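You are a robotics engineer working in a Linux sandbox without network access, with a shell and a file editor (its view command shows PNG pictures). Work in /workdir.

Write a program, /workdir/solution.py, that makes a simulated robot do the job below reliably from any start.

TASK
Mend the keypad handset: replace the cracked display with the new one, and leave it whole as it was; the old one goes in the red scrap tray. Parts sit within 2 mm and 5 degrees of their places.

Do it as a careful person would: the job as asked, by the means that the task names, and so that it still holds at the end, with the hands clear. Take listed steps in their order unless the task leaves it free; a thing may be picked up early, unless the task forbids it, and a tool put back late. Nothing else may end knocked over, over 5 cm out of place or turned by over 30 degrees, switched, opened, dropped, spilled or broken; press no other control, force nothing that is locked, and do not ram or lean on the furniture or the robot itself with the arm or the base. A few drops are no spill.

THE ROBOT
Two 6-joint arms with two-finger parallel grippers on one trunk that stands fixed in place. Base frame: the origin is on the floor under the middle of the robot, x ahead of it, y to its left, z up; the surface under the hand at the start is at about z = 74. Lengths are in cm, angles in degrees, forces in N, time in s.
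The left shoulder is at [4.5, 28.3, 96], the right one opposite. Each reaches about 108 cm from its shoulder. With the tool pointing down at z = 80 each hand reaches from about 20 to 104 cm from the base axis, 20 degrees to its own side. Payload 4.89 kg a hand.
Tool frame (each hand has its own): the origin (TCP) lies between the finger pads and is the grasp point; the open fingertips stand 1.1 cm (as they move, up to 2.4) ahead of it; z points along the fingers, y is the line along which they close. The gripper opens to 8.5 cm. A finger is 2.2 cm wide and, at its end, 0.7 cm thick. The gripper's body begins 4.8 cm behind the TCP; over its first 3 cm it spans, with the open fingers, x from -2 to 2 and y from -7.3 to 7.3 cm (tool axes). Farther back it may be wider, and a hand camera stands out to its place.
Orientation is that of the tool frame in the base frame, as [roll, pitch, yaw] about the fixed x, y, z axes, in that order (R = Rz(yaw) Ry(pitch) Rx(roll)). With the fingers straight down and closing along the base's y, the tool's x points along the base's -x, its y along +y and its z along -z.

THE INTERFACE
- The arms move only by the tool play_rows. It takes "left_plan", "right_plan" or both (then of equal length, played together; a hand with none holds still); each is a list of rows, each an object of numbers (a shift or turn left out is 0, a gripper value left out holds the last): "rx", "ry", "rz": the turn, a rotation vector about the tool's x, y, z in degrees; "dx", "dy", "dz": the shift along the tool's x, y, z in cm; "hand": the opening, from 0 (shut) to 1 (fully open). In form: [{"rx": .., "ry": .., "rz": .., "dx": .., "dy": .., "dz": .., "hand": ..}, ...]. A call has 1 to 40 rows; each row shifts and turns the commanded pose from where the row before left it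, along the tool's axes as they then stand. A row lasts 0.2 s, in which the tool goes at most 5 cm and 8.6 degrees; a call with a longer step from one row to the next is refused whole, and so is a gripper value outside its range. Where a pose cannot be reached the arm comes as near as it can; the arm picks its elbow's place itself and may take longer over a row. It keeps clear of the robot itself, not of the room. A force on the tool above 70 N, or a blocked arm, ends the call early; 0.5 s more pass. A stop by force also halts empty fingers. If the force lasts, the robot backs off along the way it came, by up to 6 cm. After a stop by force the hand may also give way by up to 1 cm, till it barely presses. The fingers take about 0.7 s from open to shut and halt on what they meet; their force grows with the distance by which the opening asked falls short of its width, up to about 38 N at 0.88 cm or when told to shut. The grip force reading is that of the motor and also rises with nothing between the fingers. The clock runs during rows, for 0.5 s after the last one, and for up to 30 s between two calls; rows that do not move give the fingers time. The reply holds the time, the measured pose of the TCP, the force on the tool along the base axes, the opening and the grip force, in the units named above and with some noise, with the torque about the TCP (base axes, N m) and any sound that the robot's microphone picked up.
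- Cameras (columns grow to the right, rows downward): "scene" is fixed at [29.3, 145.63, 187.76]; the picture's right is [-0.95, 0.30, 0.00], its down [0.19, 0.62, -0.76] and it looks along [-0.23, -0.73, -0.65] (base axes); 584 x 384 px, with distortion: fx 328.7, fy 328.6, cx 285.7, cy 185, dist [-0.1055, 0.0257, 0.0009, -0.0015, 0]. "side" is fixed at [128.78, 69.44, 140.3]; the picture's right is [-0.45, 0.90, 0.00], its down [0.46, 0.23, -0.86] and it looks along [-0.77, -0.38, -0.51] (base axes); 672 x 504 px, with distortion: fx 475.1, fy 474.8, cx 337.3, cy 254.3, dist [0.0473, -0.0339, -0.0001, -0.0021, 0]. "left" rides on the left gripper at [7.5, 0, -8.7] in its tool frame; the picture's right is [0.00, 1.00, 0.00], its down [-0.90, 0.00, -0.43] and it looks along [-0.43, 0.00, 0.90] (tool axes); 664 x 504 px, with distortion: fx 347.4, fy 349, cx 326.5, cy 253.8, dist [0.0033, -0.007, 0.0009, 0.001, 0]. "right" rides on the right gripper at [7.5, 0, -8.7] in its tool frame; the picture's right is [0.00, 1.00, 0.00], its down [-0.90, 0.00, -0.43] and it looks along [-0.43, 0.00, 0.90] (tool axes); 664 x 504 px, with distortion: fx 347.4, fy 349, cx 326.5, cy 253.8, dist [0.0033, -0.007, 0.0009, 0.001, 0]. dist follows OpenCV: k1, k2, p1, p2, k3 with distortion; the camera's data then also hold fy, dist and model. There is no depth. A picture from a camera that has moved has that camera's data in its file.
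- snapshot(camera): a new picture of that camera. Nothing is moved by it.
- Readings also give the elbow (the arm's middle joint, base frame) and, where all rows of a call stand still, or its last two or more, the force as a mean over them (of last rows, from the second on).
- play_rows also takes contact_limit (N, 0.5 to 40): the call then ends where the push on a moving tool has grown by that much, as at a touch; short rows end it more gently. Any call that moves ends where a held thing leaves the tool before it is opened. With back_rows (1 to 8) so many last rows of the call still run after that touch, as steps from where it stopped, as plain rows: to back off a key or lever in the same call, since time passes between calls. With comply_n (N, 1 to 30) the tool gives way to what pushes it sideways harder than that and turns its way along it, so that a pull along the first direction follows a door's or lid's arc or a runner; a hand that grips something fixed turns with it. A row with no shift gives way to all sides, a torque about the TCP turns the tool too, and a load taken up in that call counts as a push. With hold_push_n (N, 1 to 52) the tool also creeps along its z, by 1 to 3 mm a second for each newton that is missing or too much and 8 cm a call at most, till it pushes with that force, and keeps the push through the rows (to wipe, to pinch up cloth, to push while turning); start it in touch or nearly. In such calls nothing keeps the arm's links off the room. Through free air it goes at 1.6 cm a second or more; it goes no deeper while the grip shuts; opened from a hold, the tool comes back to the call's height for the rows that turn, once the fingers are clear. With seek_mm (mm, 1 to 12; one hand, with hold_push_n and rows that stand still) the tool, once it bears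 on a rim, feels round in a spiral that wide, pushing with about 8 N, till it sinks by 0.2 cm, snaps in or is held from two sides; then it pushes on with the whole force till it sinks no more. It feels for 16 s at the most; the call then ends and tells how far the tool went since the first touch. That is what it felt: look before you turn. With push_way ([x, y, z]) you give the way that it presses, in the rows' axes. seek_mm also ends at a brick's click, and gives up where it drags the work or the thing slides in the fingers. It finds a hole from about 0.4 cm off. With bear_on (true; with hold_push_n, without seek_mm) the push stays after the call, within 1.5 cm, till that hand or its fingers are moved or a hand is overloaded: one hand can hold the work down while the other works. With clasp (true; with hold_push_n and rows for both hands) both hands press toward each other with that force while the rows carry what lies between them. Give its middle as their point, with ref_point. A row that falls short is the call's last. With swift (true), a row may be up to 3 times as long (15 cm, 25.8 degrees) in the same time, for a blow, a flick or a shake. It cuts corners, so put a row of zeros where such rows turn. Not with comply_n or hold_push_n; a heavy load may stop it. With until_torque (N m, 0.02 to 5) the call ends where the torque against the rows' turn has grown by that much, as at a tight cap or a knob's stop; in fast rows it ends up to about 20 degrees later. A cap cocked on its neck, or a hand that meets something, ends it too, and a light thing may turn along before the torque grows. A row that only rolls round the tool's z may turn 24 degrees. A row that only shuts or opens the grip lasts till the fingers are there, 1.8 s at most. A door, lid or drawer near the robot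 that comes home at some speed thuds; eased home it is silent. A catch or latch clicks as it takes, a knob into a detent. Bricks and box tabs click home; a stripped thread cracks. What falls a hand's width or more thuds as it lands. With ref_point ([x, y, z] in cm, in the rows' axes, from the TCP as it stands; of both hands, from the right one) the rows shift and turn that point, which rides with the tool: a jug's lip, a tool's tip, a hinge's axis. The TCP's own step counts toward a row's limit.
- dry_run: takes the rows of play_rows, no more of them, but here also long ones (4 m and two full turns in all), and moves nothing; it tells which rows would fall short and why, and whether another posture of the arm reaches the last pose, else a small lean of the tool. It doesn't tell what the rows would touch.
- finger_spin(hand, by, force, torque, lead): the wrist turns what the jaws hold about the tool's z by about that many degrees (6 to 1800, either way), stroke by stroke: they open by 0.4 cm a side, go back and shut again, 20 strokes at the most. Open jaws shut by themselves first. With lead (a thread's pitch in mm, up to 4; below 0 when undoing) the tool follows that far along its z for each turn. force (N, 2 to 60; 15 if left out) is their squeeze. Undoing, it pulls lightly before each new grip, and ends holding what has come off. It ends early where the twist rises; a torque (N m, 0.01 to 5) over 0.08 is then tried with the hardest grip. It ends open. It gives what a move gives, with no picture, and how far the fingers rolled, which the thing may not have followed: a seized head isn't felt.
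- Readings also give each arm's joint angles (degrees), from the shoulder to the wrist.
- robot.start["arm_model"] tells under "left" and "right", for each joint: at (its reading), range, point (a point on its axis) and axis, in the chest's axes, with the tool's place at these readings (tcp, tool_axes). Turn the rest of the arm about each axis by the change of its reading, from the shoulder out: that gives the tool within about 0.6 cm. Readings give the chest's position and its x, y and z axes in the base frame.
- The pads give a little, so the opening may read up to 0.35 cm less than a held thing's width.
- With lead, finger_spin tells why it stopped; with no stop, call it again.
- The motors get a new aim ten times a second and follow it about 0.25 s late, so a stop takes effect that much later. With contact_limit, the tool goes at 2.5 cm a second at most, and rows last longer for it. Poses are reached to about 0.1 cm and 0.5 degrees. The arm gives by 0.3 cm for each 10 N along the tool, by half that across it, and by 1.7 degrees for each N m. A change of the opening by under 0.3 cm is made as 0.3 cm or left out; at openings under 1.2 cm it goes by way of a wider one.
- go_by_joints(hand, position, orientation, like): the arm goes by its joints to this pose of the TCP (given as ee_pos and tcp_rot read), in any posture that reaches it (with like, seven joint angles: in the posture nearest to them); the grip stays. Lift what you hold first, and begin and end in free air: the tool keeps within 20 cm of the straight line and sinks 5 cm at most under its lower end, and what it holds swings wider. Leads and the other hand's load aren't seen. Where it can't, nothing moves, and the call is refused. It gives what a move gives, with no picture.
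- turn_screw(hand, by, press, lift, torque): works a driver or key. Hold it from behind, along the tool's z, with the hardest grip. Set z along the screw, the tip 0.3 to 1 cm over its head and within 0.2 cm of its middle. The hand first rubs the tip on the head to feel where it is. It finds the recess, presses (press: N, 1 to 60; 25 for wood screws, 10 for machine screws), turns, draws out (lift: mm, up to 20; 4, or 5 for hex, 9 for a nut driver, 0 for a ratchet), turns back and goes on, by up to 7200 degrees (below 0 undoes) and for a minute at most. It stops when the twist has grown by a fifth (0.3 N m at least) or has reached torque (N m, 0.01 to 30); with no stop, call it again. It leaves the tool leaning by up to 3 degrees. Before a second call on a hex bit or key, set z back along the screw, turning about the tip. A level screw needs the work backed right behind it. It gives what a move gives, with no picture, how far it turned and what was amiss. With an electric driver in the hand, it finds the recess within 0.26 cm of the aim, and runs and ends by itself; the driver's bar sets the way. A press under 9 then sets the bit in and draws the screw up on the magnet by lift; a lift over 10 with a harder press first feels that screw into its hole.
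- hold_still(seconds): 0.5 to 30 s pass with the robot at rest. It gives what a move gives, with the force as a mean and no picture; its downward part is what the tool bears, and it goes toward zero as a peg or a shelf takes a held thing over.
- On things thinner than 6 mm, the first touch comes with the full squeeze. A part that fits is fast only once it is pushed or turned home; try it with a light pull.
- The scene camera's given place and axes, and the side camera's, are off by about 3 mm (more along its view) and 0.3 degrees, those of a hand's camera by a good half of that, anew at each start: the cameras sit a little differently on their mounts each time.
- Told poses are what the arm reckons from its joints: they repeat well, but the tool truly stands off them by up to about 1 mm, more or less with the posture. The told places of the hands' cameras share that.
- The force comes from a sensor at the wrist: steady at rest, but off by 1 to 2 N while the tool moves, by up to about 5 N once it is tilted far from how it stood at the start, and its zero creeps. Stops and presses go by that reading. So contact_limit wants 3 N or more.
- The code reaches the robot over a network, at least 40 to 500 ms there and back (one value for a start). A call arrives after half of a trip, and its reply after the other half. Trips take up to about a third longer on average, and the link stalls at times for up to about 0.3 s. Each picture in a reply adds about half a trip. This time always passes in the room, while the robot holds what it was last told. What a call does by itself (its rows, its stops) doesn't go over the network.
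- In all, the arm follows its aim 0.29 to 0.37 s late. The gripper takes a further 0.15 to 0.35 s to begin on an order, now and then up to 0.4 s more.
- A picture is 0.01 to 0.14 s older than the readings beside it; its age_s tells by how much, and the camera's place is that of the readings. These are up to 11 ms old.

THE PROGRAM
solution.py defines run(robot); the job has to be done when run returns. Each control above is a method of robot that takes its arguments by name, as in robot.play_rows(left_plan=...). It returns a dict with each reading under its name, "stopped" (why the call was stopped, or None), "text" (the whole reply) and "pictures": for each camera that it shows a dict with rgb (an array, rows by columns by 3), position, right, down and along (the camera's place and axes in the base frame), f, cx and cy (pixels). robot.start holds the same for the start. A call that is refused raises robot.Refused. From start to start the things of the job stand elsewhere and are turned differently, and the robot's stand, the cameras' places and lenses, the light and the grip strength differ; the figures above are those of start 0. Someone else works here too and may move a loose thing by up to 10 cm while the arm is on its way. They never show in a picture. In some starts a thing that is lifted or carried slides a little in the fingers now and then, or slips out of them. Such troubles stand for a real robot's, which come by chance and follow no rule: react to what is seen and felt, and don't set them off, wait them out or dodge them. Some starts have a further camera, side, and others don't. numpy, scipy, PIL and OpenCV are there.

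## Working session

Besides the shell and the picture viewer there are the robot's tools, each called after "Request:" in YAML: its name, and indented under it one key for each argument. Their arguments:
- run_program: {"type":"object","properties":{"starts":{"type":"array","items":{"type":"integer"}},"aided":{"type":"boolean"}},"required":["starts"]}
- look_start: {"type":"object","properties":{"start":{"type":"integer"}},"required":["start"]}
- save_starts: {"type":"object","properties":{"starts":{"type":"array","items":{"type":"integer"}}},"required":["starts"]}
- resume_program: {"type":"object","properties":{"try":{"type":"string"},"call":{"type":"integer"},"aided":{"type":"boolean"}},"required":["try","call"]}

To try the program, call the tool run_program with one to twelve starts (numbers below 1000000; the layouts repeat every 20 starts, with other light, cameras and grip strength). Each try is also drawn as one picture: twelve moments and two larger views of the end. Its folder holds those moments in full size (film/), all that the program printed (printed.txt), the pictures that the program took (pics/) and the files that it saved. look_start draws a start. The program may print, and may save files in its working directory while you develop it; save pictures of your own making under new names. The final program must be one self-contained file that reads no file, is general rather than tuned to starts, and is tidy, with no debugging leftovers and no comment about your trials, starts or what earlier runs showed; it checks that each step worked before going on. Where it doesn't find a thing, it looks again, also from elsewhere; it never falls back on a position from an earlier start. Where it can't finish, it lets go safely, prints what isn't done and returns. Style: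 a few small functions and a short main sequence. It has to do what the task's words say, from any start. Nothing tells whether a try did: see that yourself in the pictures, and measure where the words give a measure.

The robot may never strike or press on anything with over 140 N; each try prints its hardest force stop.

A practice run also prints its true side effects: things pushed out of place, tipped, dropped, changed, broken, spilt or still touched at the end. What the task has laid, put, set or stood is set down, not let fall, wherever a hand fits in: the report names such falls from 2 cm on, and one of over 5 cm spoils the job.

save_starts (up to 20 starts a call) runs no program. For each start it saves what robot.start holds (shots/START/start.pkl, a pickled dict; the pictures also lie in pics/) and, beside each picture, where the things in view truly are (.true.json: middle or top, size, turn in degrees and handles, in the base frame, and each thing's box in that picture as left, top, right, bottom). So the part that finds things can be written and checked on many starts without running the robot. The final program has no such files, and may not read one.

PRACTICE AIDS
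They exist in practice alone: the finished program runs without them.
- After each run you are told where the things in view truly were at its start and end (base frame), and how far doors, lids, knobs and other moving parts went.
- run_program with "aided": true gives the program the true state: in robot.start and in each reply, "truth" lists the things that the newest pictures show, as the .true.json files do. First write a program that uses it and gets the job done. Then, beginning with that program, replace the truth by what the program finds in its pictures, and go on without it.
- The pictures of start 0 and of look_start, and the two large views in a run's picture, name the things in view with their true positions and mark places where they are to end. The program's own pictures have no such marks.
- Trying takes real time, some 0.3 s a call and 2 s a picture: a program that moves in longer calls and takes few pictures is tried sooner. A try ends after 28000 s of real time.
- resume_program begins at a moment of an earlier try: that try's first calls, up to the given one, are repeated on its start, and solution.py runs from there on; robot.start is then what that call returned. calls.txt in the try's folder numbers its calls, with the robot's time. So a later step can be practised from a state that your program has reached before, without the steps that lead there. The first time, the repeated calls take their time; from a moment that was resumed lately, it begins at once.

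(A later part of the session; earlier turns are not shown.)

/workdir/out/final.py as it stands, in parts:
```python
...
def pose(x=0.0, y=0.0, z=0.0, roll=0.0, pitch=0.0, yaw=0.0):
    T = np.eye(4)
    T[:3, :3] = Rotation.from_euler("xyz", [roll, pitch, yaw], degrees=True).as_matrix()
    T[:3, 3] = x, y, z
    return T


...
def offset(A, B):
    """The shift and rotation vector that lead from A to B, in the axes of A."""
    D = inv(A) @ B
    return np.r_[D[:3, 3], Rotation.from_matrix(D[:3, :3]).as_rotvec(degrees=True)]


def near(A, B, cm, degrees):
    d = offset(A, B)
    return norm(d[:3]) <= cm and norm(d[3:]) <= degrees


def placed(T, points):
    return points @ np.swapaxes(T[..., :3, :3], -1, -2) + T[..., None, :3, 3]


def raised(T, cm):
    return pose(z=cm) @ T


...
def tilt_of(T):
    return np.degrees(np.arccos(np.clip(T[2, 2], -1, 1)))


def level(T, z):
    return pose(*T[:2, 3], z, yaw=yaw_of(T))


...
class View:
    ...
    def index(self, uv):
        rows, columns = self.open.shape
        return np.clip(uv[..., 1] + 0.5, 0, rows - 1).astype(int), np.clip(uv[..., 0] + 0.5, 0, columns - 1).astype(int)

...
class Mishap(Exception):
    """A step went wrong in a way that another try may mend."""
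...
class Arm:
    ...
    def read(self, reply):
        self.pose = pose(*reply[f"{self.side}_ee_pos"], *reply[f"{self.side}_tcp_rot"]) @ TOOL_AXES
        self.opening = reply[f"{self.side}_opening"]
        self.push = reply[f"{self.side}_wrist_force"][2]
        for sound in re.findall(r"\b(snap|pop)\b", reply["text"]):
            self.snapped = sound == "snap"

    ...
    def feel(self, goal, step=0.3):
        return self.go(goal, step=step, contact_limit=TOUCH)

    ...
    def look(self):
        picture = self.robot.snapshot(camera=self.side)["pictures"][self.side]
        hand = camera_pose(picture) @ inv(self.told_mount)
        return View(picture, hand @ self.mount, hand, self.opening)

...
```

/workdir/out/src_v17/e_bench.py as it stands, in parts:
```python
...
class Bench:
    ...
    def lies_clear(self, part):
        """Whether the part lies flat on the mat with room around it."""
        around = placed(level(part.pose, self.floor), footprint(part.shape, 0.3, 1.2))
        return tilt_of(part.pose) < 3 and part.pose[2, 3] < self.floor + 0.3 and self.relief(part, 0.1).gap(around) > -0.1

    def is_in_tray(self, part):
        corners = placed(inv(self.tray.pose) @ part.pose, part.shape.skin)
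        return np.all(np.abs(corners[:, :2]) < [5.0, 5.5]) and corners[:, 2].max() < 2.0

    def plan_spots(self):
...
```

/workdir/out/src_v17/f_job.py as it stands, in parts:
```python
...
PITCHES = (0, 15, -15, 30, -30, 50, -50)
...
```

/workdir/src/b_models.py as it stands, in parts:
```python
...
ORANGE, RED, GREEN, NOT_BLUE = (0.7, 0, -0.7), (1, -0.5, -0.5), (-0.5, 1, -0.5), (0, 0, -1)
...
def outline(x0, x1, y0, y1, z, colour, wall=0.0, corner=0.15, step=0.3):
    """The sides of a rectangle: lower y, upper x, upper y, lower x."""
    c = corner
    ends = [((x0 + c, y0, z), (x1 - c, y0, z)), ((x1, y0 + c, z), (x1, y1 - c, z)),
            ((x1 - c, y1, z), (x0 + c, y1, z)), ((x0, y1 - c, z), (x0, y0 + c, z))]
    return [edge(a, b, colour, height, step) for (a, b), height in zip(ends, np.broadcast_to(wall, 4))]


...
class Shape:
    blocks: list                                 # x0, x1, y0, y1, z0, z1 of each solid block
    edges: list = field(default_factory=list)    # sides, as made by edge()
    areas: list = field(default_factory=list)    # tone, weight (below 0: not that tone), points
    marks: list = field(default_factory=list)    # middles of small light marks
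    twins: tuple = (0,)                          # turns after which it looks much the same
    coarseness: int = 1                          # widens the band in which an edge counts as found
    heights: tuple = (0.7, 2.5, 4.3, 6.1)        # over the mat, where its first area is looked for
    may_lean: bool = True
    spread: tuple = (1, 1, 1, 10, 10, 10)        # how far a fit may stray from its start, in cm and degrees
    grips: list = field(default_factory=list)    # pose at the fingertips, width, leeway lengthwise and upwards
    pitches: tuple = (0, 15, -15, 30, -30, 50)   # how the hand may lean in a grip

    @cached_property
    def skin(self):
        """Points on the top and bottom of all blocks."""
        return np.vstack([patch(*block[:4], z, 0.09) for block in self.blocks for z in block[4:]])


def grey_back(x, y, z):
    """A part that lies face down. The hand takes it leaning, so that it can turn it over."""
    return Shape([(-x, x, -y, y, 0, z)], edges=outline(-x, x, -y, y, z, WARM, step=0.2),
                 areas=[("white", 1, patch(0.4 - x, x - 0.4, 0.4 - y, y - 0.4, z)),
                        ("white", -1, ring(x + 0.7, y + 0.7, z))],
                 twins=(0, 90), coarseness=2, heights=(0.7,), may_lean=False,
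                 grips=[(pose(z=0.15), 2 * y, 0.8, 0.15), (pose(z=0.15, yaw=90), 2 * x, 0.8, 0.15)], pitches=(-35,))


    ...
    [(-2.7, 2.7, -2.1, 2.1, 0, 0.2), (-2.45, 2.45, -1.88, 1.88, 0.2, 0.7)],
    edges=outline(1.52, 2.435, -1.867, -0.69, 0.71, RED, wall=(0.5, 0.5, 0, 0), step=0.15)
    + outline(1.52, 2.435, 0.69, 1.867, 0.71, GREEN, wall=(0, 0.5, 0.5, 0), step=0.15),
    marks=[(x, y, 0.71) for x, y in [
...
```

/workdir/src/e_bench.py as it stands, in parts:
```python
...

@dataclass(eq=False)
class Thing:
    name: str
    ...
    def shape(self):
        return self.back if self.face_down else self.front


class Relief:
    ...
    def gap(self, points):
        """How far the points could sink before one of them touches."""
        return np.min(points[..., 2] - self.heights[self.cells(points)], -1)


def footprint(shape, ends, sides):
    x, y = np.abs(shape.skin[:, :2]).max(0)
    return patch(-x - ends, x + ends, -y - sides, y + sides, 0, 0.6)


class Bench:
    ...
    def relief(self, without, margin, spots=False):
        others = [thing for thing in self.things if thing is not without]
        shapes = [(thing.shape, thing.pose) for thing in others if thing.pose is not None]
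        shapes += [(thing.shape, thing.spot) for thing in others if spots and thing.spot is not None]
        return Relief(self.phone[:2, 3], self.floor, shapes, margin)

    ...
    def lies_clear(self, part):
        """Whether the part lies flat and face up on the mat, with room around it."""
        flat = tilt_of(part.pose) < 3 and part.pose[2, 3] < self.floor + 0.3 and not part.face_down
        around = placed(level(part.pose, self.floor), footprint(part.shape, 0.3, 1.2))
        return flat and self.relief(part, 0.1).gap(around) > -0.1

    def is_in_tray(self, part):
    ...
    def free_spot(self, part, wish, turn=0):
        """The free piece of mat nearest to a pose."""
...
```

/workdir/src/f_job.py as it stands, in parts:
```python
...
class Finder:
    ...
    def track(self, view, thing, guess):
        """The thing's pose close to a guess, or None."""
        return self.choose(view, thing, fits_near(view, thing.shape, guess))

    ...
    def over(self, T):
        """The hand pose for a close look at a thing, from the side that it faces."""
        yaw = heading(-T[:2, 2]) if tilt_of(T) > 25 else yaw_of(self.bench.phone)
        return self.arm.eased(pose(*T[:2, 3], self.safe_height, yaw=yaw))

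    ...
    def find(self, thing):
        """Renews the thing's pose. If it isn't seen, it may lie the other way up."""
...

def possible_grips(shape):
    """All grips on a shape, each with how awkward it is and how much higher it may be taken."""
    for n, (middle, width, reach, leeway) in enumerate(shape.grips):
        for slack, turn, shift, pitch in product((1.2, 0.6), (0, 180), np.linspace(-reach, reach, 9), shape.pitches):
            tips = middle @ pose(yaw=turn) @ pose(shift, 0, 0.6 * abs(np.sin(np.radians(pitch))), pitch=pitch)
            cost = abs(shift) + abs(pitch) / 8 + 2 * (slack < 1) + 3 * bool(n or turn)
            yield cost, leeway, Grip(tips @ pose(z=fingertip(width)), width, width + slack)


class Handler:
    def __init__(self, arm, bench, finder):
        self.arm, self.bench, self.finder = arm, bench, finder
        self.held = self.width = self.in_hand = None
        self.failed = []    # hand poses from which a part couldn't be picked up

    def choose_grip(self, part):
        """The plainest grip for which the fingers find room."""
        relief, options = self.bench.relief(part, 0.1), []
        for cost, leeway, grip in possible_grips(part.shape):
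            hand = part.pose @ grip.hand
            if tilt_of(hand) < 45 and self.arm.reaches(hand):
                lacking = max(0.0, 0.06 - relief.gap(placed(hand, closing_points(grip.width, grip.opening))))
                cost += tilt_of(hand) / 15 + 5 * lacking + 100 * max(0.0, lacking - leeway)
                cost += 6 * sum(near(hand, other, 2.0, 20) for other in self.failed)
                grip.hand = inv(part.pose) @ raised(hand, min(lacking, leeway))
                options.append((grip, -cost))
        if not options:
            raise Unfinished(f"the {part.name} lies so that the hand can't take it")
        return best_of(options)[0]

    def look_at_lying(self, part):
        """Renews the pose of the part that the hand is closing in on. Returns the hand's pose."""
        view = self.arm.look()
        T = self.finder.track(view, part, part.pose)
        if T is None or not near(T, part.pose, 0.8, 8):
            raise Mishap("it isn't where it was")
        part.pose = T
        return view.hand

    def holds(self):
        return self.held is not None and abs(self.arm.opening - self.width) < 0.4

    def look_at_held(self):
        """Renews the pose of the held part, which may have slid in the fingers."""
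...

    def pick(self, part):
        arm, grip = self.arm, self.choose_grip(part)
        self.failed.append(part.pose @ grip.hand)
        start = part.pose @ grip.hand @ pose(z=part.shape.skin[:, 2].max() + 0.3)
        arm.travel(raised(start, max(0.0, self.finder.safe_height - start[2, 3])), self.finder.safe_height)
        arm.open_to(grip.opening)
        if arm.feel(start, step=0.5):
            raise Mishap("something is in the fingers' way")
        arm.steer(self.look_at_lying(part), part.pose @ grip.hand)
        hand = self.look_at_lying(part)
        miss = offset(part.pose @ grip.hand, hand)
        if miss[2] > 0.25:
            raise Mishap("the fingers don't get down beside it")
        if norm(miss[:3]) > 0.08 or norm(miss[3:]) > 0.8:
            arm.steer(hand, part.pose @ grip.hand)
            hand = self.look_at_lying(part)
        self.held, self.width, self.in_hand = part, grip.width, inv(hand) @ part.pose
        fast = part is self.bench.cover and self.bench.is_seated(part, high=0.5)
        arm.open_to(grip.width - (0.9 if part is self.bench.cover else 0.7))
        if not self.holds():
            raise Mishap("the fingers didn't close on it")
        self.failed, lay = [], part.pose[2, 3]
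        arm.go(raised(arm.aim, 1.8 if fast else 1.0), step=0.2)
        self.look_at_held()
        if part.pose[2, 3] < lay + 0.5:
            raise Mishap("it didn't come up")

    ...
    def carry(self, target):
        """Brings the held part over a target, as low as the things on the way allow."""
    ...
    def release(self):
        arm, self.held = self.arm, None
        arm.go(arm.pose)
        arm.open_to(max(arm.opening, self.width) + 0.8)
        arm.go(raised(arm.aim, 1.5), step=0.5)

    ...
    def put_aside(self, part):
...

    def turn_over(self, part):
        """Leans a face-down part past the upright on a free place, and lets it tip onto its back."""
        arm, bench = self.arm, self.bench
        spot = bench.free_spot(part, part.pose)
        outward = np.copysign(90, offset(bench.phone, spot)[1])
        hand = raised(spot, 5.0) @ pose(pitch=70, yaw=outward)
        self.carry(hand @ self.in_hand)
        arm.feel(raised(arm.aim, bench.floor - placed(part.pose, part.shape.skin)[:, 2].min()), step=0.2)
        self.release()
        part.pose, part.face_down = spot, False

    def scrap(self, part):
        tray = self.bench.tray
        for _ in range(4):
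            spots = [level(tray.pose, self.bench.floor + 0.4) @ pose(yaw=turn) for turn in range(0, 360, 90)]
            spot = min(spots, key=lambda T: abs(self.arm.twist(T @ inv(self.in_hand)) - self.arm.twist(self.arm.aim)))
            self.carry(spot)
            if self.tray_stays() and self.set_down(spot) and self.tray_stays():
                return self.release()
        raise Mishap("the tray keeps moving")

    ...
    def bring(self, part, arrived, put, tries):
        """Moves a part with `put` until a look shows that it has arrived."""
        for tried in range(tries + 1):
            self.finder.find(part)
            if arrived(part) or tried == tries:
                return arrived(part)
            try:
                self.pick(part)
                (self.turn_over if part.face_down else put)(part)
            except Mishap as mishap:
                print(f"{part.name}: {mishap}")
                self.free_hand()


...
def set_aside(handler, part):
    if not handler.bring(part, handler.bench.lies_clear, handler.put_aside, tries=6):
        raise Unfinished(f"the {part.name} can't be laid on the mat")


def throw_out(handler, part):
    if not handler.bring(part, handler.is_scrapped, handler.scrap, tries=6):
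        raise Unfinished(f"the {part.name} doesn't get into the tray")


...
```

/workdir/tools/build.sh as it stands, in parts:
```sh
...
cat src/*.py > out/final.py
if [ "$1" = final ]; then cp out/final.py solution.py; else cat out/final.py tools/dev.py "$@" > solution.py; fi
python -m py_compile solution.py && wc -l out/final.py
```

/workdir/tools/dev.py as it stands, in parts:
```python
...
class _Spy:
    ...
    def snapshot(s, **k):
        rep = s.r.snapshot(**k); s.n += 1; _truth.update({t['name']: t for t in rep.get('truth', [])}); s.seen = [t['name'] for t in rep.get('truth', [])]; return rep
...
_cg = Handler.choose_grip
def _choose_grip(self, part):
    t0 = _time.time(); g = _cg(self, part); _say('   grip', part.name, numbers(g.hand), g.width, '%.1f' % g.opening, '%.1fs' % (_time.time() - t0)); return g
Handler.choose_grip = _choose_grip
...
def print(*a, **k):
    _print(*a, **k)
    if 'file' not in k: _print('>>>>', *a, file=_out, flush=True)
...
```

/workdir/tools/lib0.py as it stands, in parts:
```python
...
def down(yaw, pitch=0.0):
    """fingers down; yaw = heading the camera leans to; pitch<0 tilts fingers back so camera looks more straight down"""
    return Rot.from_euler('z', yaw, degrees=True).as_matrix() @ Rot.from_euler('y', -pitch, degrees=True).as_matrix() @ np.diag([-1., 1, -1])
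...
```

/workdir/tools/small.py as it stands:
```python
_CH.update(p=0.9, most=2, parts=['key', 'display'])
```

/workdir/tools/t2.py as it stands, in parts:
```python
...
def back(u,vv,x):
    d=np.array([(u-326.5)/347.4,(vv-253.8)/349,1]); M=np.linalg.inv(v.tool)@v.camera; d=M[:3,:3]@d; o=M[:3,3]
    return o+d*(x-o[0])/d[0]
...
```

```bash
cd /workdir && python - <<'EOF'
def sub(path, old, new):
    s=open(path).read(); assert s.count(old)==1, (path, old, s.count(old)); open(path,'w').write(s.replace(old,new))
B,E,F='src/b_models.py','src/e_bench.py','src/f_job.py'
sub(B,'''outline(1.52, 2.435, -1.867, -0.69, 0.71, RED, wall=(0.5, 0.5, 0, 0), step=0.15)''','''outline(1.6, 2.45, -1.87, -0.7, 0.71, RED, wall=(0.5, 0.5, 0.1, 0.1), step=0.15)''')
sub(B,'''outline(1.52, 2.435, 0.69, 1.867, 0.71, GREEN, wall=(0, 0.5, 0.5, 0), step=0.15)''','''outline(1.6, 2.45, 0.7, 1.87, 0.71, GREEN, wall=(0.1, 0.5, 0.5, 0.1), step=0.15)''')
sub(B,'''    pitches: tuple = (0, 15, -15, 30, -30, 50)   # how the hand may lean in a grip
''','')
sub(B,'''"""A part that lies face down. The hand takes it leaning, so that it can turn it over."""''','''"""A part that lies face down."""''')
sub(B,'''2 * y, 0.8, 0.15), (pose(z=0.15, yaw=90), 2 * x, 0.8, 0.15)], pitches=(-35,))''','''2 * y, 1.6, 0.15), (pose(z=0.15, yaw=90), 2 * x, 1.2, 0.15)])''')
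sub(E,'''        """Whether the part lies flat and face up on the mat, with room around it."""
        flat = tilt_of(part.pose) < 3 and part.pose[2, 3] < self.floor + 0.3 and not part.face_down
        around = placed(level(part.pose, self.floor), footprint(part.shape, 0.3, 1.2))
        return flat and self.relief(part, 0.1).gap(around) > -0.1
''','''        """Whether the part lies flat on the mat with room around it."""
        flat = tilt_of(part.pose) < 3 and part.pose[2, 3] < self.floor + 0.3
        around = placed(level(part.pose, self.floor), footprint(part.shape, 0.3, 1.2))
        return flat and self.relief(part, 0.1).gap(around) > -0.1

    def lies_ready(self, part):
        return self.lies_clear(part) and not part.face_down
''')
sub(F,"handler.bench.lies_clear, handler.put_aside","handler.bench.lies_ready, handler.put_aside")
sub(F,'''@dataclass
class Grip:''','''PITCHES = (0, 15, -15, 30, -30, 50)


@dataclass
class Grip:''')
sub(F,"def possible_grips(shape):","def possible_grips(shape, pitches):")
sub(F,"shape.pitches)","pitches)")
sub(F,"def choose_grip(self, part):","def choose_grip(self, part, pitches):")
sub(F,"possible_grips(part.shape):","possible_grips(part.shape, pitches):")
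sub(F,'''    def pick(self, part):
        arm, grip = self.arm, self.choose_grip(part)''','''    def pick(self, part, pitches=PITCHES):
        arm, grip = self.arm, self.choose_grip(part, pitches)''')
sub(F,'''        """Renews the pose of the part that the hand is closing in on. Returns the hand's pose."""
        view = self.arm.look()
        T = self.finder.track(view, part, part.pose)
        if T is None or not near(T, part.pose, 0.8, 8):
            raise Mishap("it isn't where it was")
        part.pose = T
        return view.hand
''','''        """Renews the pose of the part that the hand is closing in on. Returns the hand's pose.

        Shade or the phone can hide a part from here, so further tries trust the look from above.
        """
        view = self.arm.look()
        T = self.finder.track(view, part, part.pose)
        if T is not None and near(T, part.pose, 0.8, 8):
            part.pose = T
        elif len(self.tried) == 1:
            raise Mishap("it isn't where it was")
        return view.hand
''')
s=open(F).read().replace('self.failed = []    # hand poses from which a part couldn\'t be picked up','self.tried = []    # the hand poses tried since a part was last taken').replace('self.failed','self.tried')
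a=s.index('    def turn_over'); b=s.index('    def scrap(')
s=s[:a]+'''    def turn_over(self, part):
        """Leans a face-down part past the upright and lets it tip onto its back. First it needs room."""
        arm, bench = self.arm, self.bench
        if not bench.lies_clear(part):
            self.pick(part)
            return self.put_aside(part)
        self.pick(part, pitches=[-35])
        spot = bench.free_spot(part, part.pose)
        outward = np.copysign(90, offset(bench.phone, spot)[1])
        self.carry(raised(spot, 5.0) @ pose(pitch=70, yaw=outward) @ self.in_hand)
        arm.feel(raised(arm.aim, bench.floor - placed(part.pose, part.shape.skin)[:, 2].min()), step=0.2)
        self.release()
        part.pose, part.face_down = spot, False

'''+s[b:]
open(F,'w').write(s)
sub(F,'''                self.pick(part)
                (self.turn_over if part.face_down else put)(part)
''','''                if part.face_down:
                    self.turn_over(part)
                else:
                    self.pick(part)
                    put(part)
''')
sub(F,'''        for tried in range(tries + 1):
            self.finder.find(part)
            if arrived(part) or tried == tries:
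                return arrived(part)
''','''        for tries_left in range(tries, -1, -1):
            self.finder.find(part)
            there = arrived(part)
            if there or not tries_left:
                return there
''')
s=open(F).read().replace("handler.put_aside, tries=6","handler.put_aside, tries=8").replace("handler.scrap, tries=6","handler.scrap, tries=8"); open(F,'w').write(s)
sub('tools/dev.py','''def _choose_grip(self, part):
    t0 = _time.time(); g = _cg(self, part);''','''def _choose_grip(self, part, *a):
    t0 = _time.time(); g = _cg(self, part, *a);''')
EOF
tools/build.sh tools/chaos.py tools/small.py
```

```text
1091 out/final.py
```

Request:
run_program:
  starts: [60,65,67,66]
  aided: true

```text
start 60: the program ran to its end; ended at 729 s after 440 calls; force stops 0; side effects: none; picture: runs/021_start60/film.png
truly, at the start (base frame, cm): new display middle [47.0, 4.7, 75.8], turned -105.0 degrees; inner frame middle [60.3, 4.1, 78.1], turned -135.0 degrees; key mat middle [58.3, 6.1, 78.7], turned -135.0 degrees; phone body middle [60.3, 4.0, 77.4], turned -135.0 degrees; front cover middle [60.3, 4.0, 78.2], turned -135.0 degrees; cracked display middle [62.4, 1.9, 77.9], turned -135.0 degrees; keypad scrap top [49.6, -9.1, 74.6], turned 142.0 degrees; black charger middle [78.3, 36.3, 75.0], turned -40.0 degrees; red scrap tray middle [49.6, -9.1, 75.3], turned 142.0 degrees; boxed phone middle [89.0, 25.6, 74.8], turned -47.0 degrees; brown mailer right inner wall middle [87.0, 42.8, 74.1], turned to 0.0 degrees (shut 90.0, open 0.0); display rest middle [47.0, 4.7, 74.9], turned -105.0 degrees; brown mailer right wall top middle [89.5, 45.3, 74.1], turned to 0.0 degrees (shut 90.0, open 0.0); leaflet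 middle [87.2, -11.4, 87.3], turned -132.0 degrees; brown mailer right outer wall middle [92.0, 47.8, 74.1], turned to -0.0 degrees (shut 90.0, open 0.0); brown mailer right front ear middle [86.9, 54.7, 74.1], turned to -0.0 degrees (shut 90.0, open 0.0)
truly, at the end (base frame, cm): new display middle [62.4, 1.9, 77.9], turned -135.0 degrees; inner frame middle [60.3, 4.0, 78.1], turned -135.0 degrees; key mat middle [58.3, 6.0, 78.7], turned -135.0 degrees; phone body middle [60.3, 4.0, 77.4], turned -135.0 degrees; front cover middle [60.3, 4.0, 78.2], turned -135.0 degrees; cracked display middle [49.8, -9.2, 74.8], turned -38.0 degrees; keypad scrap top [49.6, -9.1, 74.6], turned 142.0 degrees; display rest middle [47.0, 4.7, 74.9], turned -105.0 degrees; red scrap tray middle [49.6, -9.1, 75.3], turned 142.0 degrees; leaflet middle [87.2, -11.4, 87.3], turned -132.0 degrees; boxed phone middle [89.0, 25.6, 74.8], turned -47.0 degrees; black charger middle [78.3, 36.3, 75.0], turned -40.0 degrees
truly, parts that move: brown mailer right inner wall turns from 90 (shut) to 0 (open) degrees: 0 at the start, 0 to 0 on the way, 0 at the end; brown mailer right wall top turns from 90 (shut) to 0 (open) degrees: 0 at the start, 0 to 0 on the way, 0 at the end; brown mailer right outer wall turns from 90 (shut) to 0 (open) degrees: -0 at the start, -0 to -0 on the way, -0 at the end; brown mailer right front ear turns from 90 (shut) to 0 (open) degrees: -0 at the start, -0 to -0 on the way, -0 at the end; brown mailer right back ear turns from 90 (shut) to 0 (open) degrees: 0 at the start, 0 to 0 on the way, 0 at the end
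key mat: simulated slip
key mat: simulated slip
cracked display: simulated slip
cracked display: simulated slip
new display: simulated slip
new display: simulated slip
key mat: simulated slip
key mat: simulated slip
The handset is mended.
calls 440 pictures 138 time 728.7

start 65: the program ran to its end; ended at 692 s after 435 calls; force stops 0; side effects: none; picture: runs/021_start65/film.png
truly, at the start (base frame, cm): new display middle [45.3, 4.6, 75.8], turned -113.0 degrees; inner frame middle [63.8, 7.6, 78.1], turned -135.0 degrees; key mat middle [61.8, 9.6, 78.7], turned -135.0 degrees; phone body middle [63.9, 7.6, 77.4], turned -135.0 degrees; front cover middle [63.9, 7.6, 78.2], turned -135.0 degrees; cracked display middle [66.0, 5.4, 77.9], turned -135.0 degrees; keypad scrap top [52.0, -5.6, 74.6], turned 56.0 degrees; black charger middle [81.9, 39.9, 75.0], turned -40.0 degrees; red scrap tray middle [52.0, -5.6, 75.3], turned 56.0 degrees; leaflet middle [82.2, -13.0, 87.3], turned -138.0 degrees; display rest middle [45.3, 4.6, 74.9], turned -113.0 degrees; brown mailer right inner wall middle [90.5, 46.3, 74.1], turned to 0.0 degrees (shut 90.0, open 0.0); boxed phone middle [92.5, 29.1, 74.8], turned -47.0 degrees; brown mailer right wall top middle [93.0, 48.8, 74.1], turned to 0.0 degrees (shut 90.0, open 0.0); brown mailer right front ear middle [90.4, 58.2, 74.1], turned to -0.0 degrees (shut 90.0, open 0.0); brown mailer right outer wall middle [95.6, 51.4, 74.1], turned to -0.0 degrees (shut 90.0, open 0.0)
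truly, at the end (base frame, cm): new display middle [65.9, 5.4, 77.9], turned -135.0 degrees; inner frame middle [63.8, 7.6, 78.1], turned -135.0 degrees; key mat middle [61.8, 9.6, 78.7], turned -135.0 degrees; phone body middle [63.9, 7.6, 77.4], turned -135.0 degrees; front cover middle [63.9, 7.6, 78.2], turned -135.0 degrees; cracked display middle [53.9, -4.2, 74.8], turned -45.0 degrees; keypad scrap top [52.0, -5.6, 74.6], turned 56.0 degrees; red scrap tray middle [52.0, -5.6, 75.3], turned 56.0 degrees; display rest middle [45.3, 4.6, 74.9], turned -113.0 degrees; leaflet middle [82.2, -13.0, 87.3], turned -138.0 degrees; boxed phone middle [92.5, 29.1, 74.8], turned -47.0 degrees; black charger middle [81.9, 39.9, 75.0], turned -40.0 degrees
truly, parts that move: brown mailer right inner wall turns from 90 (shut) to 0 (open) degrees: 0 at the start, 0 to 0 on the way, 0 at the end; brown mailer right wall top turns from 90 (shut) to 0 (open) degrees: 0 at the start, 0 to 0 on the way, 0 at the end; brown mailer right front ear turns from 90 (shut) to 0 (open) degrees: -0 at the start, -0 to -0 on the way, -0 at the end; brown mailer right outer wall turns from 90 (shut) to 0 (open) degrees: -0 at the start, -0 to -0 on the way, -0 at the end; brown mailer right back ear turns from 90 (shut) to 0 (open) degrees: 0 at the start, 0 to 0 on the way, 0 at the end; brown mailer right lid wing turns from 90 (shut) to 0 (open) degrees: 0 at the start, 0 to 0 on the way, 0 at the end
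key mat: simulated slip
key mat: it isn't where it was
key mat: the fingers didn't close on it
cracked display: simulated slip
new display: simulated slip
new display: simulated slip
The handset is mended.
calls 435 pictures 149 time 692.5

start 67: the program ran to its end; ended at 1168 s after 678 calls; force stops 0; side effects: none; picture: runs/021_start67/film.png
truly, at the start (base frame, cm): new display middle [33.6, -8.2, 75.8], turned -67.0 degrees; key mat middle [41.9, 10.5, 78.7], turned -90.0 degrees; phone body middle [44.8, 10.5, 77.4], turned -90.0 degrees; front cover middle [44.8, 10.5, 78.2], turned -90.0 degrees; keypad scrap top [52.1, 0.6, 74.6], turned -18.0 degrees; leaflet middle [75.1, 7.8, 87.3], turned -96.0 degrees; red scrap tray middle [52.1, 0.6, 75.3], turned -18.0 degrees; boxed phone middle [49.8, 46.0, 74.8], turned -2.0 degrees; display rest middle [33.6, -8.2, 74.9], turned -67.0 degrees; brown mailer right lid wing middle [53.4, 65.9, 74.1], turned to 0.0 degrees (shut 90.0, open 0.0); leaflet middle [78.2, 77.0, 87.3], turned -90.0 degrees
truly, at the end (base frame, cm): new display middle [47.8, 10.5, 77.9], turned -90.0 degrees; inner frame middle [44.7, 10.5, 78.1], turned -90.0 degrees; key mat middle [41.9, 10.5, 78.7], turned -90.0 degrees; phone body middle [44.8, 10.5, 77.4], turned -90.0 degrees; front cover middle [44.8, 10.5, 78.2], turned -90.0 degrees; cracked display middle [51.4, 2.7, 74.8], turned 156.0 degrees; keypad scrap top [52.1, 0.7, 74.6], turned -18.0 degrees; red scrap tray middle [52.1, 0.7, 75.3], turned -18.0 degrees; display rest middle [33.6, -8.2, 74.9], turned -67.0 degrees; leaflet middle [75.1, 7.8, 87.3], turned -96.0 degrees; boxed phone middle [49.8, 46.0, 74.8], turned -2.0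 degrees; black charger middle [34.7, 46.1, 75.0], turned 5.0 degrees
truly, parts that move: brown mailer right lid wing turns from 90 (shut) to 0 (open) degrees: 0 at the start, 0 to 0 on the way, 0 at the end; brown mailer right inner wall turns from 90 (shut) to 0 (open) degrees: 0 at the start, 0 to 0 on the way, 0 at the end; brown mailer right wall top turns from 90 (shut) to 0 (open) degrees: 0 at the start, 0 to 0 on the way, 0 at the end; brown mailer right outer wall turns from 90 (shut) to 0 (open) degrees: -0 at the start, -0 to -0 on the way, -0 at the end; brown mailer right front ear turns from 90 (shut) to 0 (open) degrees: -0 at the start, -0 to -0 on the way, -0 at the end; brown mailer right back ear turns from 90 (shut) to 0 (open) degrees: 0 at the start, 0 to 0 on the way, 0 at the end
key mat: simulated slip
key mat: the arm fell short of its aim
key mat: the fingers didn't close on it
key mat: the fingers didn't close on it
key mat: simulated slip
cracked display: simulated slip
new display: simulated slip
new display: simulated slip
key mat: simulated slip
key mat: it isn't where it was
key mat: the fingers didn't close on it
key mat: simulated slip
key mat: the arm fell short of its aim
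front cover: stopped in row 25 (left hand): the held thing left the tool; the commanded pose is now the measured one
front cover: the arm fell short of its aim
front cover: the arm fell short of its aim
The handset is mended.
calls 678 pictures 222 time 1168.0

start 66: the program ran to its end; ended at 1048 s after 541 calls; force stops 0; side effects: none; picture: runs/021_start66/film.png
truly, at the start (base frame, cm): new display middle [47.2, 4.3, 75.8], turned -141.0 degrees; inner frame middle [60.3, -3.0, 78.1], turned -135.0 degrees; key mat middle [58.3, -1.0, 78.7], turned -135.0 degrees; phone body middle [60.3, -3.1, 77.4], turned -135.0 degrees; front cover middle [60.3, -3.1, 78.2], turned -135.0 degrees; cracked display middle [62.4, -5.2, 77.9], turned -135.0 degrees; keypad scrap top [51.8, -18.6, 74.6], turned -135.0 degrees; red scrap tray middle [51.8, -18.6, 75.3], turned -135.0 degrees; display rest middle [47.2, 4.3, 74.9], turned -141.0 degrees; leaflet middle [82.3, -24.1, 87.3], turned -136.0 degrees; black charger middle [78.3, 29.3, 75.0], turned -40.0 degrees
truly, at the end (base frame, cm): new display middle [62.4, -5.2, 77.9], turned -135.0 degrees; inner frame middle [60.3, -3.0, 78.1], turned -135.0 degrees; key mat middle [58.3, -1.0, 78.7], turned -135.0 degrees; phone body middle [60.3, -3.1, 77.4], turned -135.0 degrees; front cover middle [60.3, -3.1, 78.2], turned -135.0 degrees; cracked display middle [51.7, -18.7, 74.8], turned 45.0 degrees; keypad scrap top [51.8, -18.6, 74.6], turned -135.0 degrees; display rest middle [47.2, 4.3, 74.9], turned -141.0 degrees; red scrap tray middle [51.8, -18.6, 75.3], turned -135.0 degrees; leaflet middle [82.3, -24.1, 87.3], turned -136.0 degrees; boxed phone middle [89.0,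 18.5, 74.8], turned -47.0 degrees; black charger middle [78.3, 29.3, 75.0], turned -40.0 degrees
truly, parts that move: brown mailer right inner wall turns from 90 (shut) to 0 (open) degrees: 0 at the start, 0 to 0 on the way, 0 at the end; brown mailer right wall top turns from 90 (shut) to 0 (open) degrees: 0 at the start, 0 to 0 on the way, 0 at the end; brown mailer right outer wall turns from 90 (shut) to 0 (open) degrees: -0 at the start, -0 to -0 on the way, -0 at the end; brown mailer right front ear turns from 90 (shut) to 0 (open) degrees: -0 at the start, -0 to -0 on the way, -0 at the end; brown mailer right back ear turns from 90 (shut) to 0 (open) degrees: 0 at the start, 0 to 0 on the way, 0 at the end
key mat: simulated slip
key mat: it isn't where it was
key mat: the fingers didn't close on it
cracked display: simulated slip
cracked display: it isn't where it was
cracked display: simulated slip
new display: simulated slip
new display: simulated slip
key mat: simulated slip
key mat: simulated slip
The handset is mended.
calls 541 pictures 179 time 1047.5
```

```bash
cd /workdir && for r in 65 66 67; do awk '/didn.t close/{f=1; for(i=3;i>=1;i--) print b[i]; next} f&&/^#/{ if(!shown++) print; if($0!~/NONE/){print; print "--"; f=0; shown=0}} {b[3]=b[2];b[2]=b[1];b[1]=$0}' runs/021_start$r/dev.txt | sed 's/  */ /g; s/ err \[[^]]*\]//' | cut -c1-140; done; grep -B4 -A3 'front cover: the arm fell' runs/021_start67/dev.txt | sed 's/  */ /g; s/ err \[[^]]*\]//' | cut -c1-140
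```

```text
 grip key mat [ 1.68 -0. 2.17 0. 50. 0. ] 3.76 5.0 0.1s
#26 c77 set_aside>pick>lying key mat NONE true [ -5.82 3.24 -3.34 0. 0. -74.01] tilt 68 
#27 c79 set_aside>pick>lying key mat NONE true [ -5.82 3.24 -3.34 0. 0. -74.01] tilt 68 
#28 c84 set_aside>find>search key mat NONE true [ -5.82 3.24 -3.34 0. 0. -74.01] tilt 68 
#39 c106 set_aside>find>search key mat q 1.00/0.95 at [ -5.81 8.86 -3.38 0.01 -1.84 100.47] tilt 68/1 
--
#22 c69 set_aside>pick>lying key mat q 0.97/1.00 at [ -6.27 2.93 -0.38 -62.17 -25.51 -39.85] tilt 65/65 
#23 c71 set_aside>pick>lying key mat q 0.96/1.00 at [ -6.27 2.99 -0.34 -62.64 -26.28 -39.56] tilt 65/66 
#24 c73 set_aside>pick>lying key mat q 0.97/1.00 at [ -6.27 2.98 -0.35 -62.46 -26.21 -39.64] tilt 65/66 
#25 c78 set_aside>find>search key mat NONE true [-11.02 7.21 -3.47 0. 0. -53.39] tilt 180 
#36 c100 set_aside>find>search key mat q 1.00/0.96 at [-11.25 7.05 -3.47 -0.09 0.77 126.72] tilt 180/0 
--
 grip key mat [ 1.68 0. 2.17 0. 50. 0. ] 3.76 5.0 0.1s
#21 c65 set_aside>pick>lying key mat NONE true [ -7.21 3.37 -3.4 0. 0. -53.9 ] tilt 58 
#22 c67 set_aside>pick>lying key mat NONE true [ -7.21 3.37 -3.4 0. 0. -53.9 ] tilt 58 
#23 c72 set_aside>find>search key mat q 1.00/0.95 at [ -7.7 2.7 -1.11 -33.22 -52.85 -57.2 ] tilt 60/59 
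#23 c72 set_aside>find>search key mat q 1.00/0.95 at [ -7.7 2.7 -1.11 -33.22 -52.85 -57.2 ] tilt 60/59 
--
#24 c76 set_aside>pick>lying key mat NONE true [ -7.81 2.97 -3.4 0. 0. -62.9 ] tilt 60 
#25 c78 set_aside>pick>lying key mat q 0.73/0.93 at [ -7.79 2.83 -0.88 -37.95 -59.68 -55.88] tilt 60/67 
#26 c80 set_aside>pick>lying key mat q 0.76/0.99 at [ -7.7 2.71 -0.98 -35.01 -57.63 -55.93] tilt 60/64 
#27 c85 set_aside>find>search key mat q 1.00/0.96 at [ -7.8 3.06 -1.21 -30.91 -47.92 -59.44] tilt 55/54 
#27 c85 set_aside>find>search key mat q 1.00/0.96 at [ -7.8 3.06 -1.21 -30.91 -47.92 -59.44] tilt 55/54 
--
#120 c376 fit_in>set_aside>pick>lying key mat NONE true [ -5.61 3.07 -3.4 0. 0. -73.9 ] tilt 70 
#121 c378 fit_in>set_aside>pick>lying key mat NONE true [ -5.61 3.07 -3.4 0. 0. -73.9 ] tilt 70 
#122 c380 fit_in>set_aside>pick>lying key mat NONE true [ -5.61 3.07 -3.4 0. 0. -73.9 ] tilt 70 
#123 c385 fit_in>set_aside>find>search key mat NONE true [ -6.12 8.67 -3.4 -0. -0. -95.9 ] tilt 180 
#134 c407 fit_in>set_aside>find>search key mat q 1.00/0.97 at [ -6.18 8.65 -3.44 0.91 -0.3 -95.65] tilt 180/0 
--
#193 c588 fit_in>set_aside>find>search front cover q 0.97/0.99 at [-14.72 21.04 -3.46 -1.03 0.11 -52.53] 
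#194 c590 fit_in>fit_in>find>search key mat q 1.00/1.00 seat [-0.09 0.03 -0.04 -0.16 0.36 0.12] 
#195 c592 fit_in>find>search front cover q 0.96/1.00 at [-14.71 21.07 -3.44 -0.95 -0.05 -52.58] 
 grip front cover [ 0. 0. 2.24 -0. 0. -0. ] 5.6 6.8 0.1s
>>>> front cover: the arm fell short of its aim
#196 c599 fit_in>find>search front cover q 0.98/1.00 at [-14.72 21.03 -3.48 -0.94 -0.11 -52.53] 
#197 c601 fit_in>set_aside>find>search front cover q 0.98/1.00 at [-14.72 21.03 -3.47 -0.88 -0.1 -52.54] 
#198 c603 fit_in>fit_in>find>search key mat q 1.00/1.00 seat [-0.08 0.02 -0.04 -0.08 0.46 0.13] 
#199 c605 fit_in>find>search front cover q 0.98/1.00 at [-14.71 21.03 -3.48 -0.83 -0.02 -52.51] 
 grip front cover [-2.5 -0. 2.24 0. 0. 0. ] 5.6 6.8 0.2s
>>>> front cover: the arm fell short of its aim
#200 c612 fit_in>find>search front cover q 0.98/0.99 at [-14.7 21.04 -3.46 -0.87 0.1 -52.49] 
#201 c614 fit_in>set_aside>find>search front cover q 0.98/1.00 at [-14.7 21.04 -3.46 -0.91 -0.02 -52.55] 
#202 c616 fit_in>fit_in>find>search key mat q 1.00/1.00 seat [-0.07 0.05 -0.02 0.06 0.36 0.13] 
```

```bash
cd /workdir && grep -E 'front cover|^#1[89][0-9]' runs/021_start67/dev.txt | sed -n '9,60p' | grep -v 'key mat' | sed 's/  */ /g; s/ err \[[^]]*\]//' | cut -c1-140 | head -32
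cp solution.py out/keep.py; cat > solution.py <<'EOF'
def run(robot):
    s = robot.start
    print(s['left_opening'], s['left_grasp_force'], s['left_wrist_force'])
    robot.snapshot(camera='left')
EOF
```

```text
#11 c28 set_aside>put_aside>carry>held front cover q 1.00/0.99 at [-11.06 16.96 -0.82 0.07 -0.22 -0.33] 
#12 c30 set_aside>put_aside>set_down>held front cover q 1.00/0.99 at [-10.98 16.97 -2.79 -0.17 0.34 0.12] 
#13 c32 set_aside>put_aside>set_down>held front cover q 1.00/0.99 at [-10.98 16.97 -3.4 0.01 0.05 0.14] 
#14 c38 set_aside>find>search front cover q 0.98/1.00 at [-10.98 16.85 -3.4 0.1 0.32 0.12] 
#173 c535 fit_in>find>search front cover q 0.95/1.00 at [-10.92 16.96 -3.39 -0.21 0.22 0.63] 
 grip front cover [-0. 0. 2.24 0. 0. 0. ] 5.6 6.8 0.1s
#174 c539 fit_in>pick>lying front cover q 1.00/1.00 at [-10.9 17. -3.41 -0.06 0.02 0.65] 
#175 c541 fit_in>pick>lying front cover q 1.00/0.99 at [-10.89 16.96 -3.43 -0.14 0.03 0.65] 
#176 c544 fit_in>pick>held front cover q 1.00/0.99 at [-10.9 16.98 -2.47 -0.02 0.03 0.59] 
#177 c547 fit_in>seat>carry>held front cover NONE true [-2.1 0.18 1.4 0. 0. -3.9 ] tilt 78 
#178 c549 fit_in>seat>align>held front cover NONE true [-2.1 0.18 1.4 0. 0. -3.9 ] tilt 78 
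#179 c551 fit_in>seat>align>held front cover NONE true [-2.1 0.28 1.4 0. 0. -3.9 ] tilt 78 
#180 c555 fit_in>seat>held front cover NONE true [-2. 0.38 1.4 0. 0. -3.9 ] tilt 78 
#181 c557 fit_in>seat>held front cover NONE true [-2.1 0.38 2.4 0. 0. -3.9 ] tilt 78 
#182 c559 fit_in>seat>align>held front cover NONE true [-2.1 0.08 2.2 0. 0. -3.9 ] tilt 78 
#183 c561 fit_in>seat>align>held front cover NONE true [-2.2 0.18 2.2 0. 0. -3.9 ] tilt 78 
#184 c563 fit_in>seat>align>held front cover NONE true [-2.2 0.18 1.4 0. 0. -3.9 ] tilt 78 
#185 c567 fit_in>seat>held front cover NONE true [-2.1 0.18 1.4 0. 0. -3.9 ] tilt 78 
#186 c569 fit_in>seat>held front cover NONE true [-2.2 0.08 2.4 0. 0. -3.9 ] tilt 78 
#187 c571 fit_in>seat>align>held front cover NONE true [-2.2 0.08 2.2 0. 0. -3.9 ] tilt 78 
#188 c573 fit_in>seat>align>held front cover NONE true [-2.2 0.08 1.4 0. 0. -3.9 ] tilt 78 
#189 c577 fit_in>seat>held front cover NONE true [-2.3 0.08 1.4 0. 0. -2.9 ] tilt 78 
#190 c579 fit_in>seat>held front cover NONE true [-2.2 0.18 2.5 0. 0. -2.9 ] tilt 78 
 spot front cover [-11. 17. 0.] 0.3s
>>>> front cover: stopped in row 25 (left hand): the held thing left the tool; the commanded pose is now the measured one
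#191 c584 fit_in>find>search front cover q 0.90/1.00 at [-14.7 21.07 -3.49 -0.25 0.34 -52.27] 
#192 c586 fit_in>find>search front cover q 0.95/1.00 at [-14.71 21.03 -3.46 -0.87 -0. -52.53] 
#193 c588 fit_in>set_aside>find>search front cover q 0.97/0.99 at [-14.72 21.04 -3.46 -1.03 0.11 -52.53] 
#195 c592 fit_in>find>search front cover q 0.96/1.00 at [-14.71 21.07 -3.44 -0.95 -0.05 -52.58] 
 grip front cover [ 0. 0. 2.24 -0. 0. -0. ] 5.6 6.8 0.1s
>>>> front cover: the arm fell short of its aim
#196 c599 fit_in>find>search front cover q 0.98/1.00 at [-14.72 21.03 -3.48 -0.94 -0.11 -52.53] 
```

Request:
resume_program:
  try: "021_start66"
  call: 74

```text
start 66: the program ran to its end; ended at 138 s after 1 calls; force stops 0; side effects: keypad keys is still touched; picture: runs/022_start66/film.png
truly, at the start (base frame, cm): new display middle [47.2, 4.3, 75.8], turned -141.0 degrees; inner frame middle [60.3, -3.0, 78.1], turned -135.0 degrees; key mat middle [58.3, -1.0, 78.7], turned -135.0 degrees; phone body middle [60.3, -3.1, 77.4], turned -135.0 degrees; front cover middle [60.3, -3.1, 78.2], turned -135.0 degrees; cracked display middle [62.4, -5.2, 77.9], turned -135.0 degrees; keypad scrap top [51.8, -18.6, 74.6], turned -135.0 degrees; red scrap tray middle [51.8, -18.6, 75.3], turned -135.0 degrees; display rest middle [47.2, 4.3, 74.9], turned -141.0 degrees; leaflet middle [82.3, -24.1, 87.3], turned -136.0 degrees; black charger middle [78.3, 29.3, 75.0], turned -40.0 degrees
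truly, at the end (base frame, cm): new display middle [47.2, 4.3, 75.8], turned -141.0 degrees; inner frame middle [60.3, -3.0, 78.1], turned -135.0 degrees; key mat middle [58.3, 3.6, 77.4], turned 158.0 degrees; phone body middle [60.3, -3.1, 77.4], turned -135.0 degrees; front cover middle [64.5, 17.0, 74.8], turned -135.0 degrees; cracked display middle [62.4, -5.2, 77.9], turned -135.0 degrees; keypad scrap top [51.8, -18.6, 74.6], turned -135.0 degrees; display rest middle [47.2, 4.3, 74.9], turned -141.0 degrees; red scrap tray middle [51.8, -18.6, 75.3], turned -135.0 degrees; black charger middle [78.3, 29.3, 75.0], turned -40.0 degrees; boxed phone middle [89.0, 18.5, 74.8], turned -47.0 degrees; leaflet middle [82.3, -24.1, 87.3], turned -136.0 degrees; brown mailer right inner wall middle [87.0, 35.7, 74.1], turned to 0.0 degrees (shut 90.0, open 0.0)
truly, parts that move: brown mailer right inner wall turns from 90 (shut) to 0 (open) degrees: 0 at the start, 0 to 0 on the way, 0 at the end; brown mailer right wall top turns from 90 (shut) to 0 (open) degrees: 0 at the start, 0 to 0 on the way, 0 at the end; brown mailer right outer wall turns from 90 (shut) to 0 (open) degrees: -0 at the start, -0 to -0 on the way, -0 at the end; brown mailer right front ear turns from 90 (shut) to 0 (open) degrees: -0 at the start, -0 to -0 on the way, -0 at the end; brown mailer right back ear turns from 90 (shut) to 0 (open) degrees: 0 at the start, 0 to 0 on the way, 0 at the end
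5.4 42.3 [-0.6, 0.2, 2.0]
```

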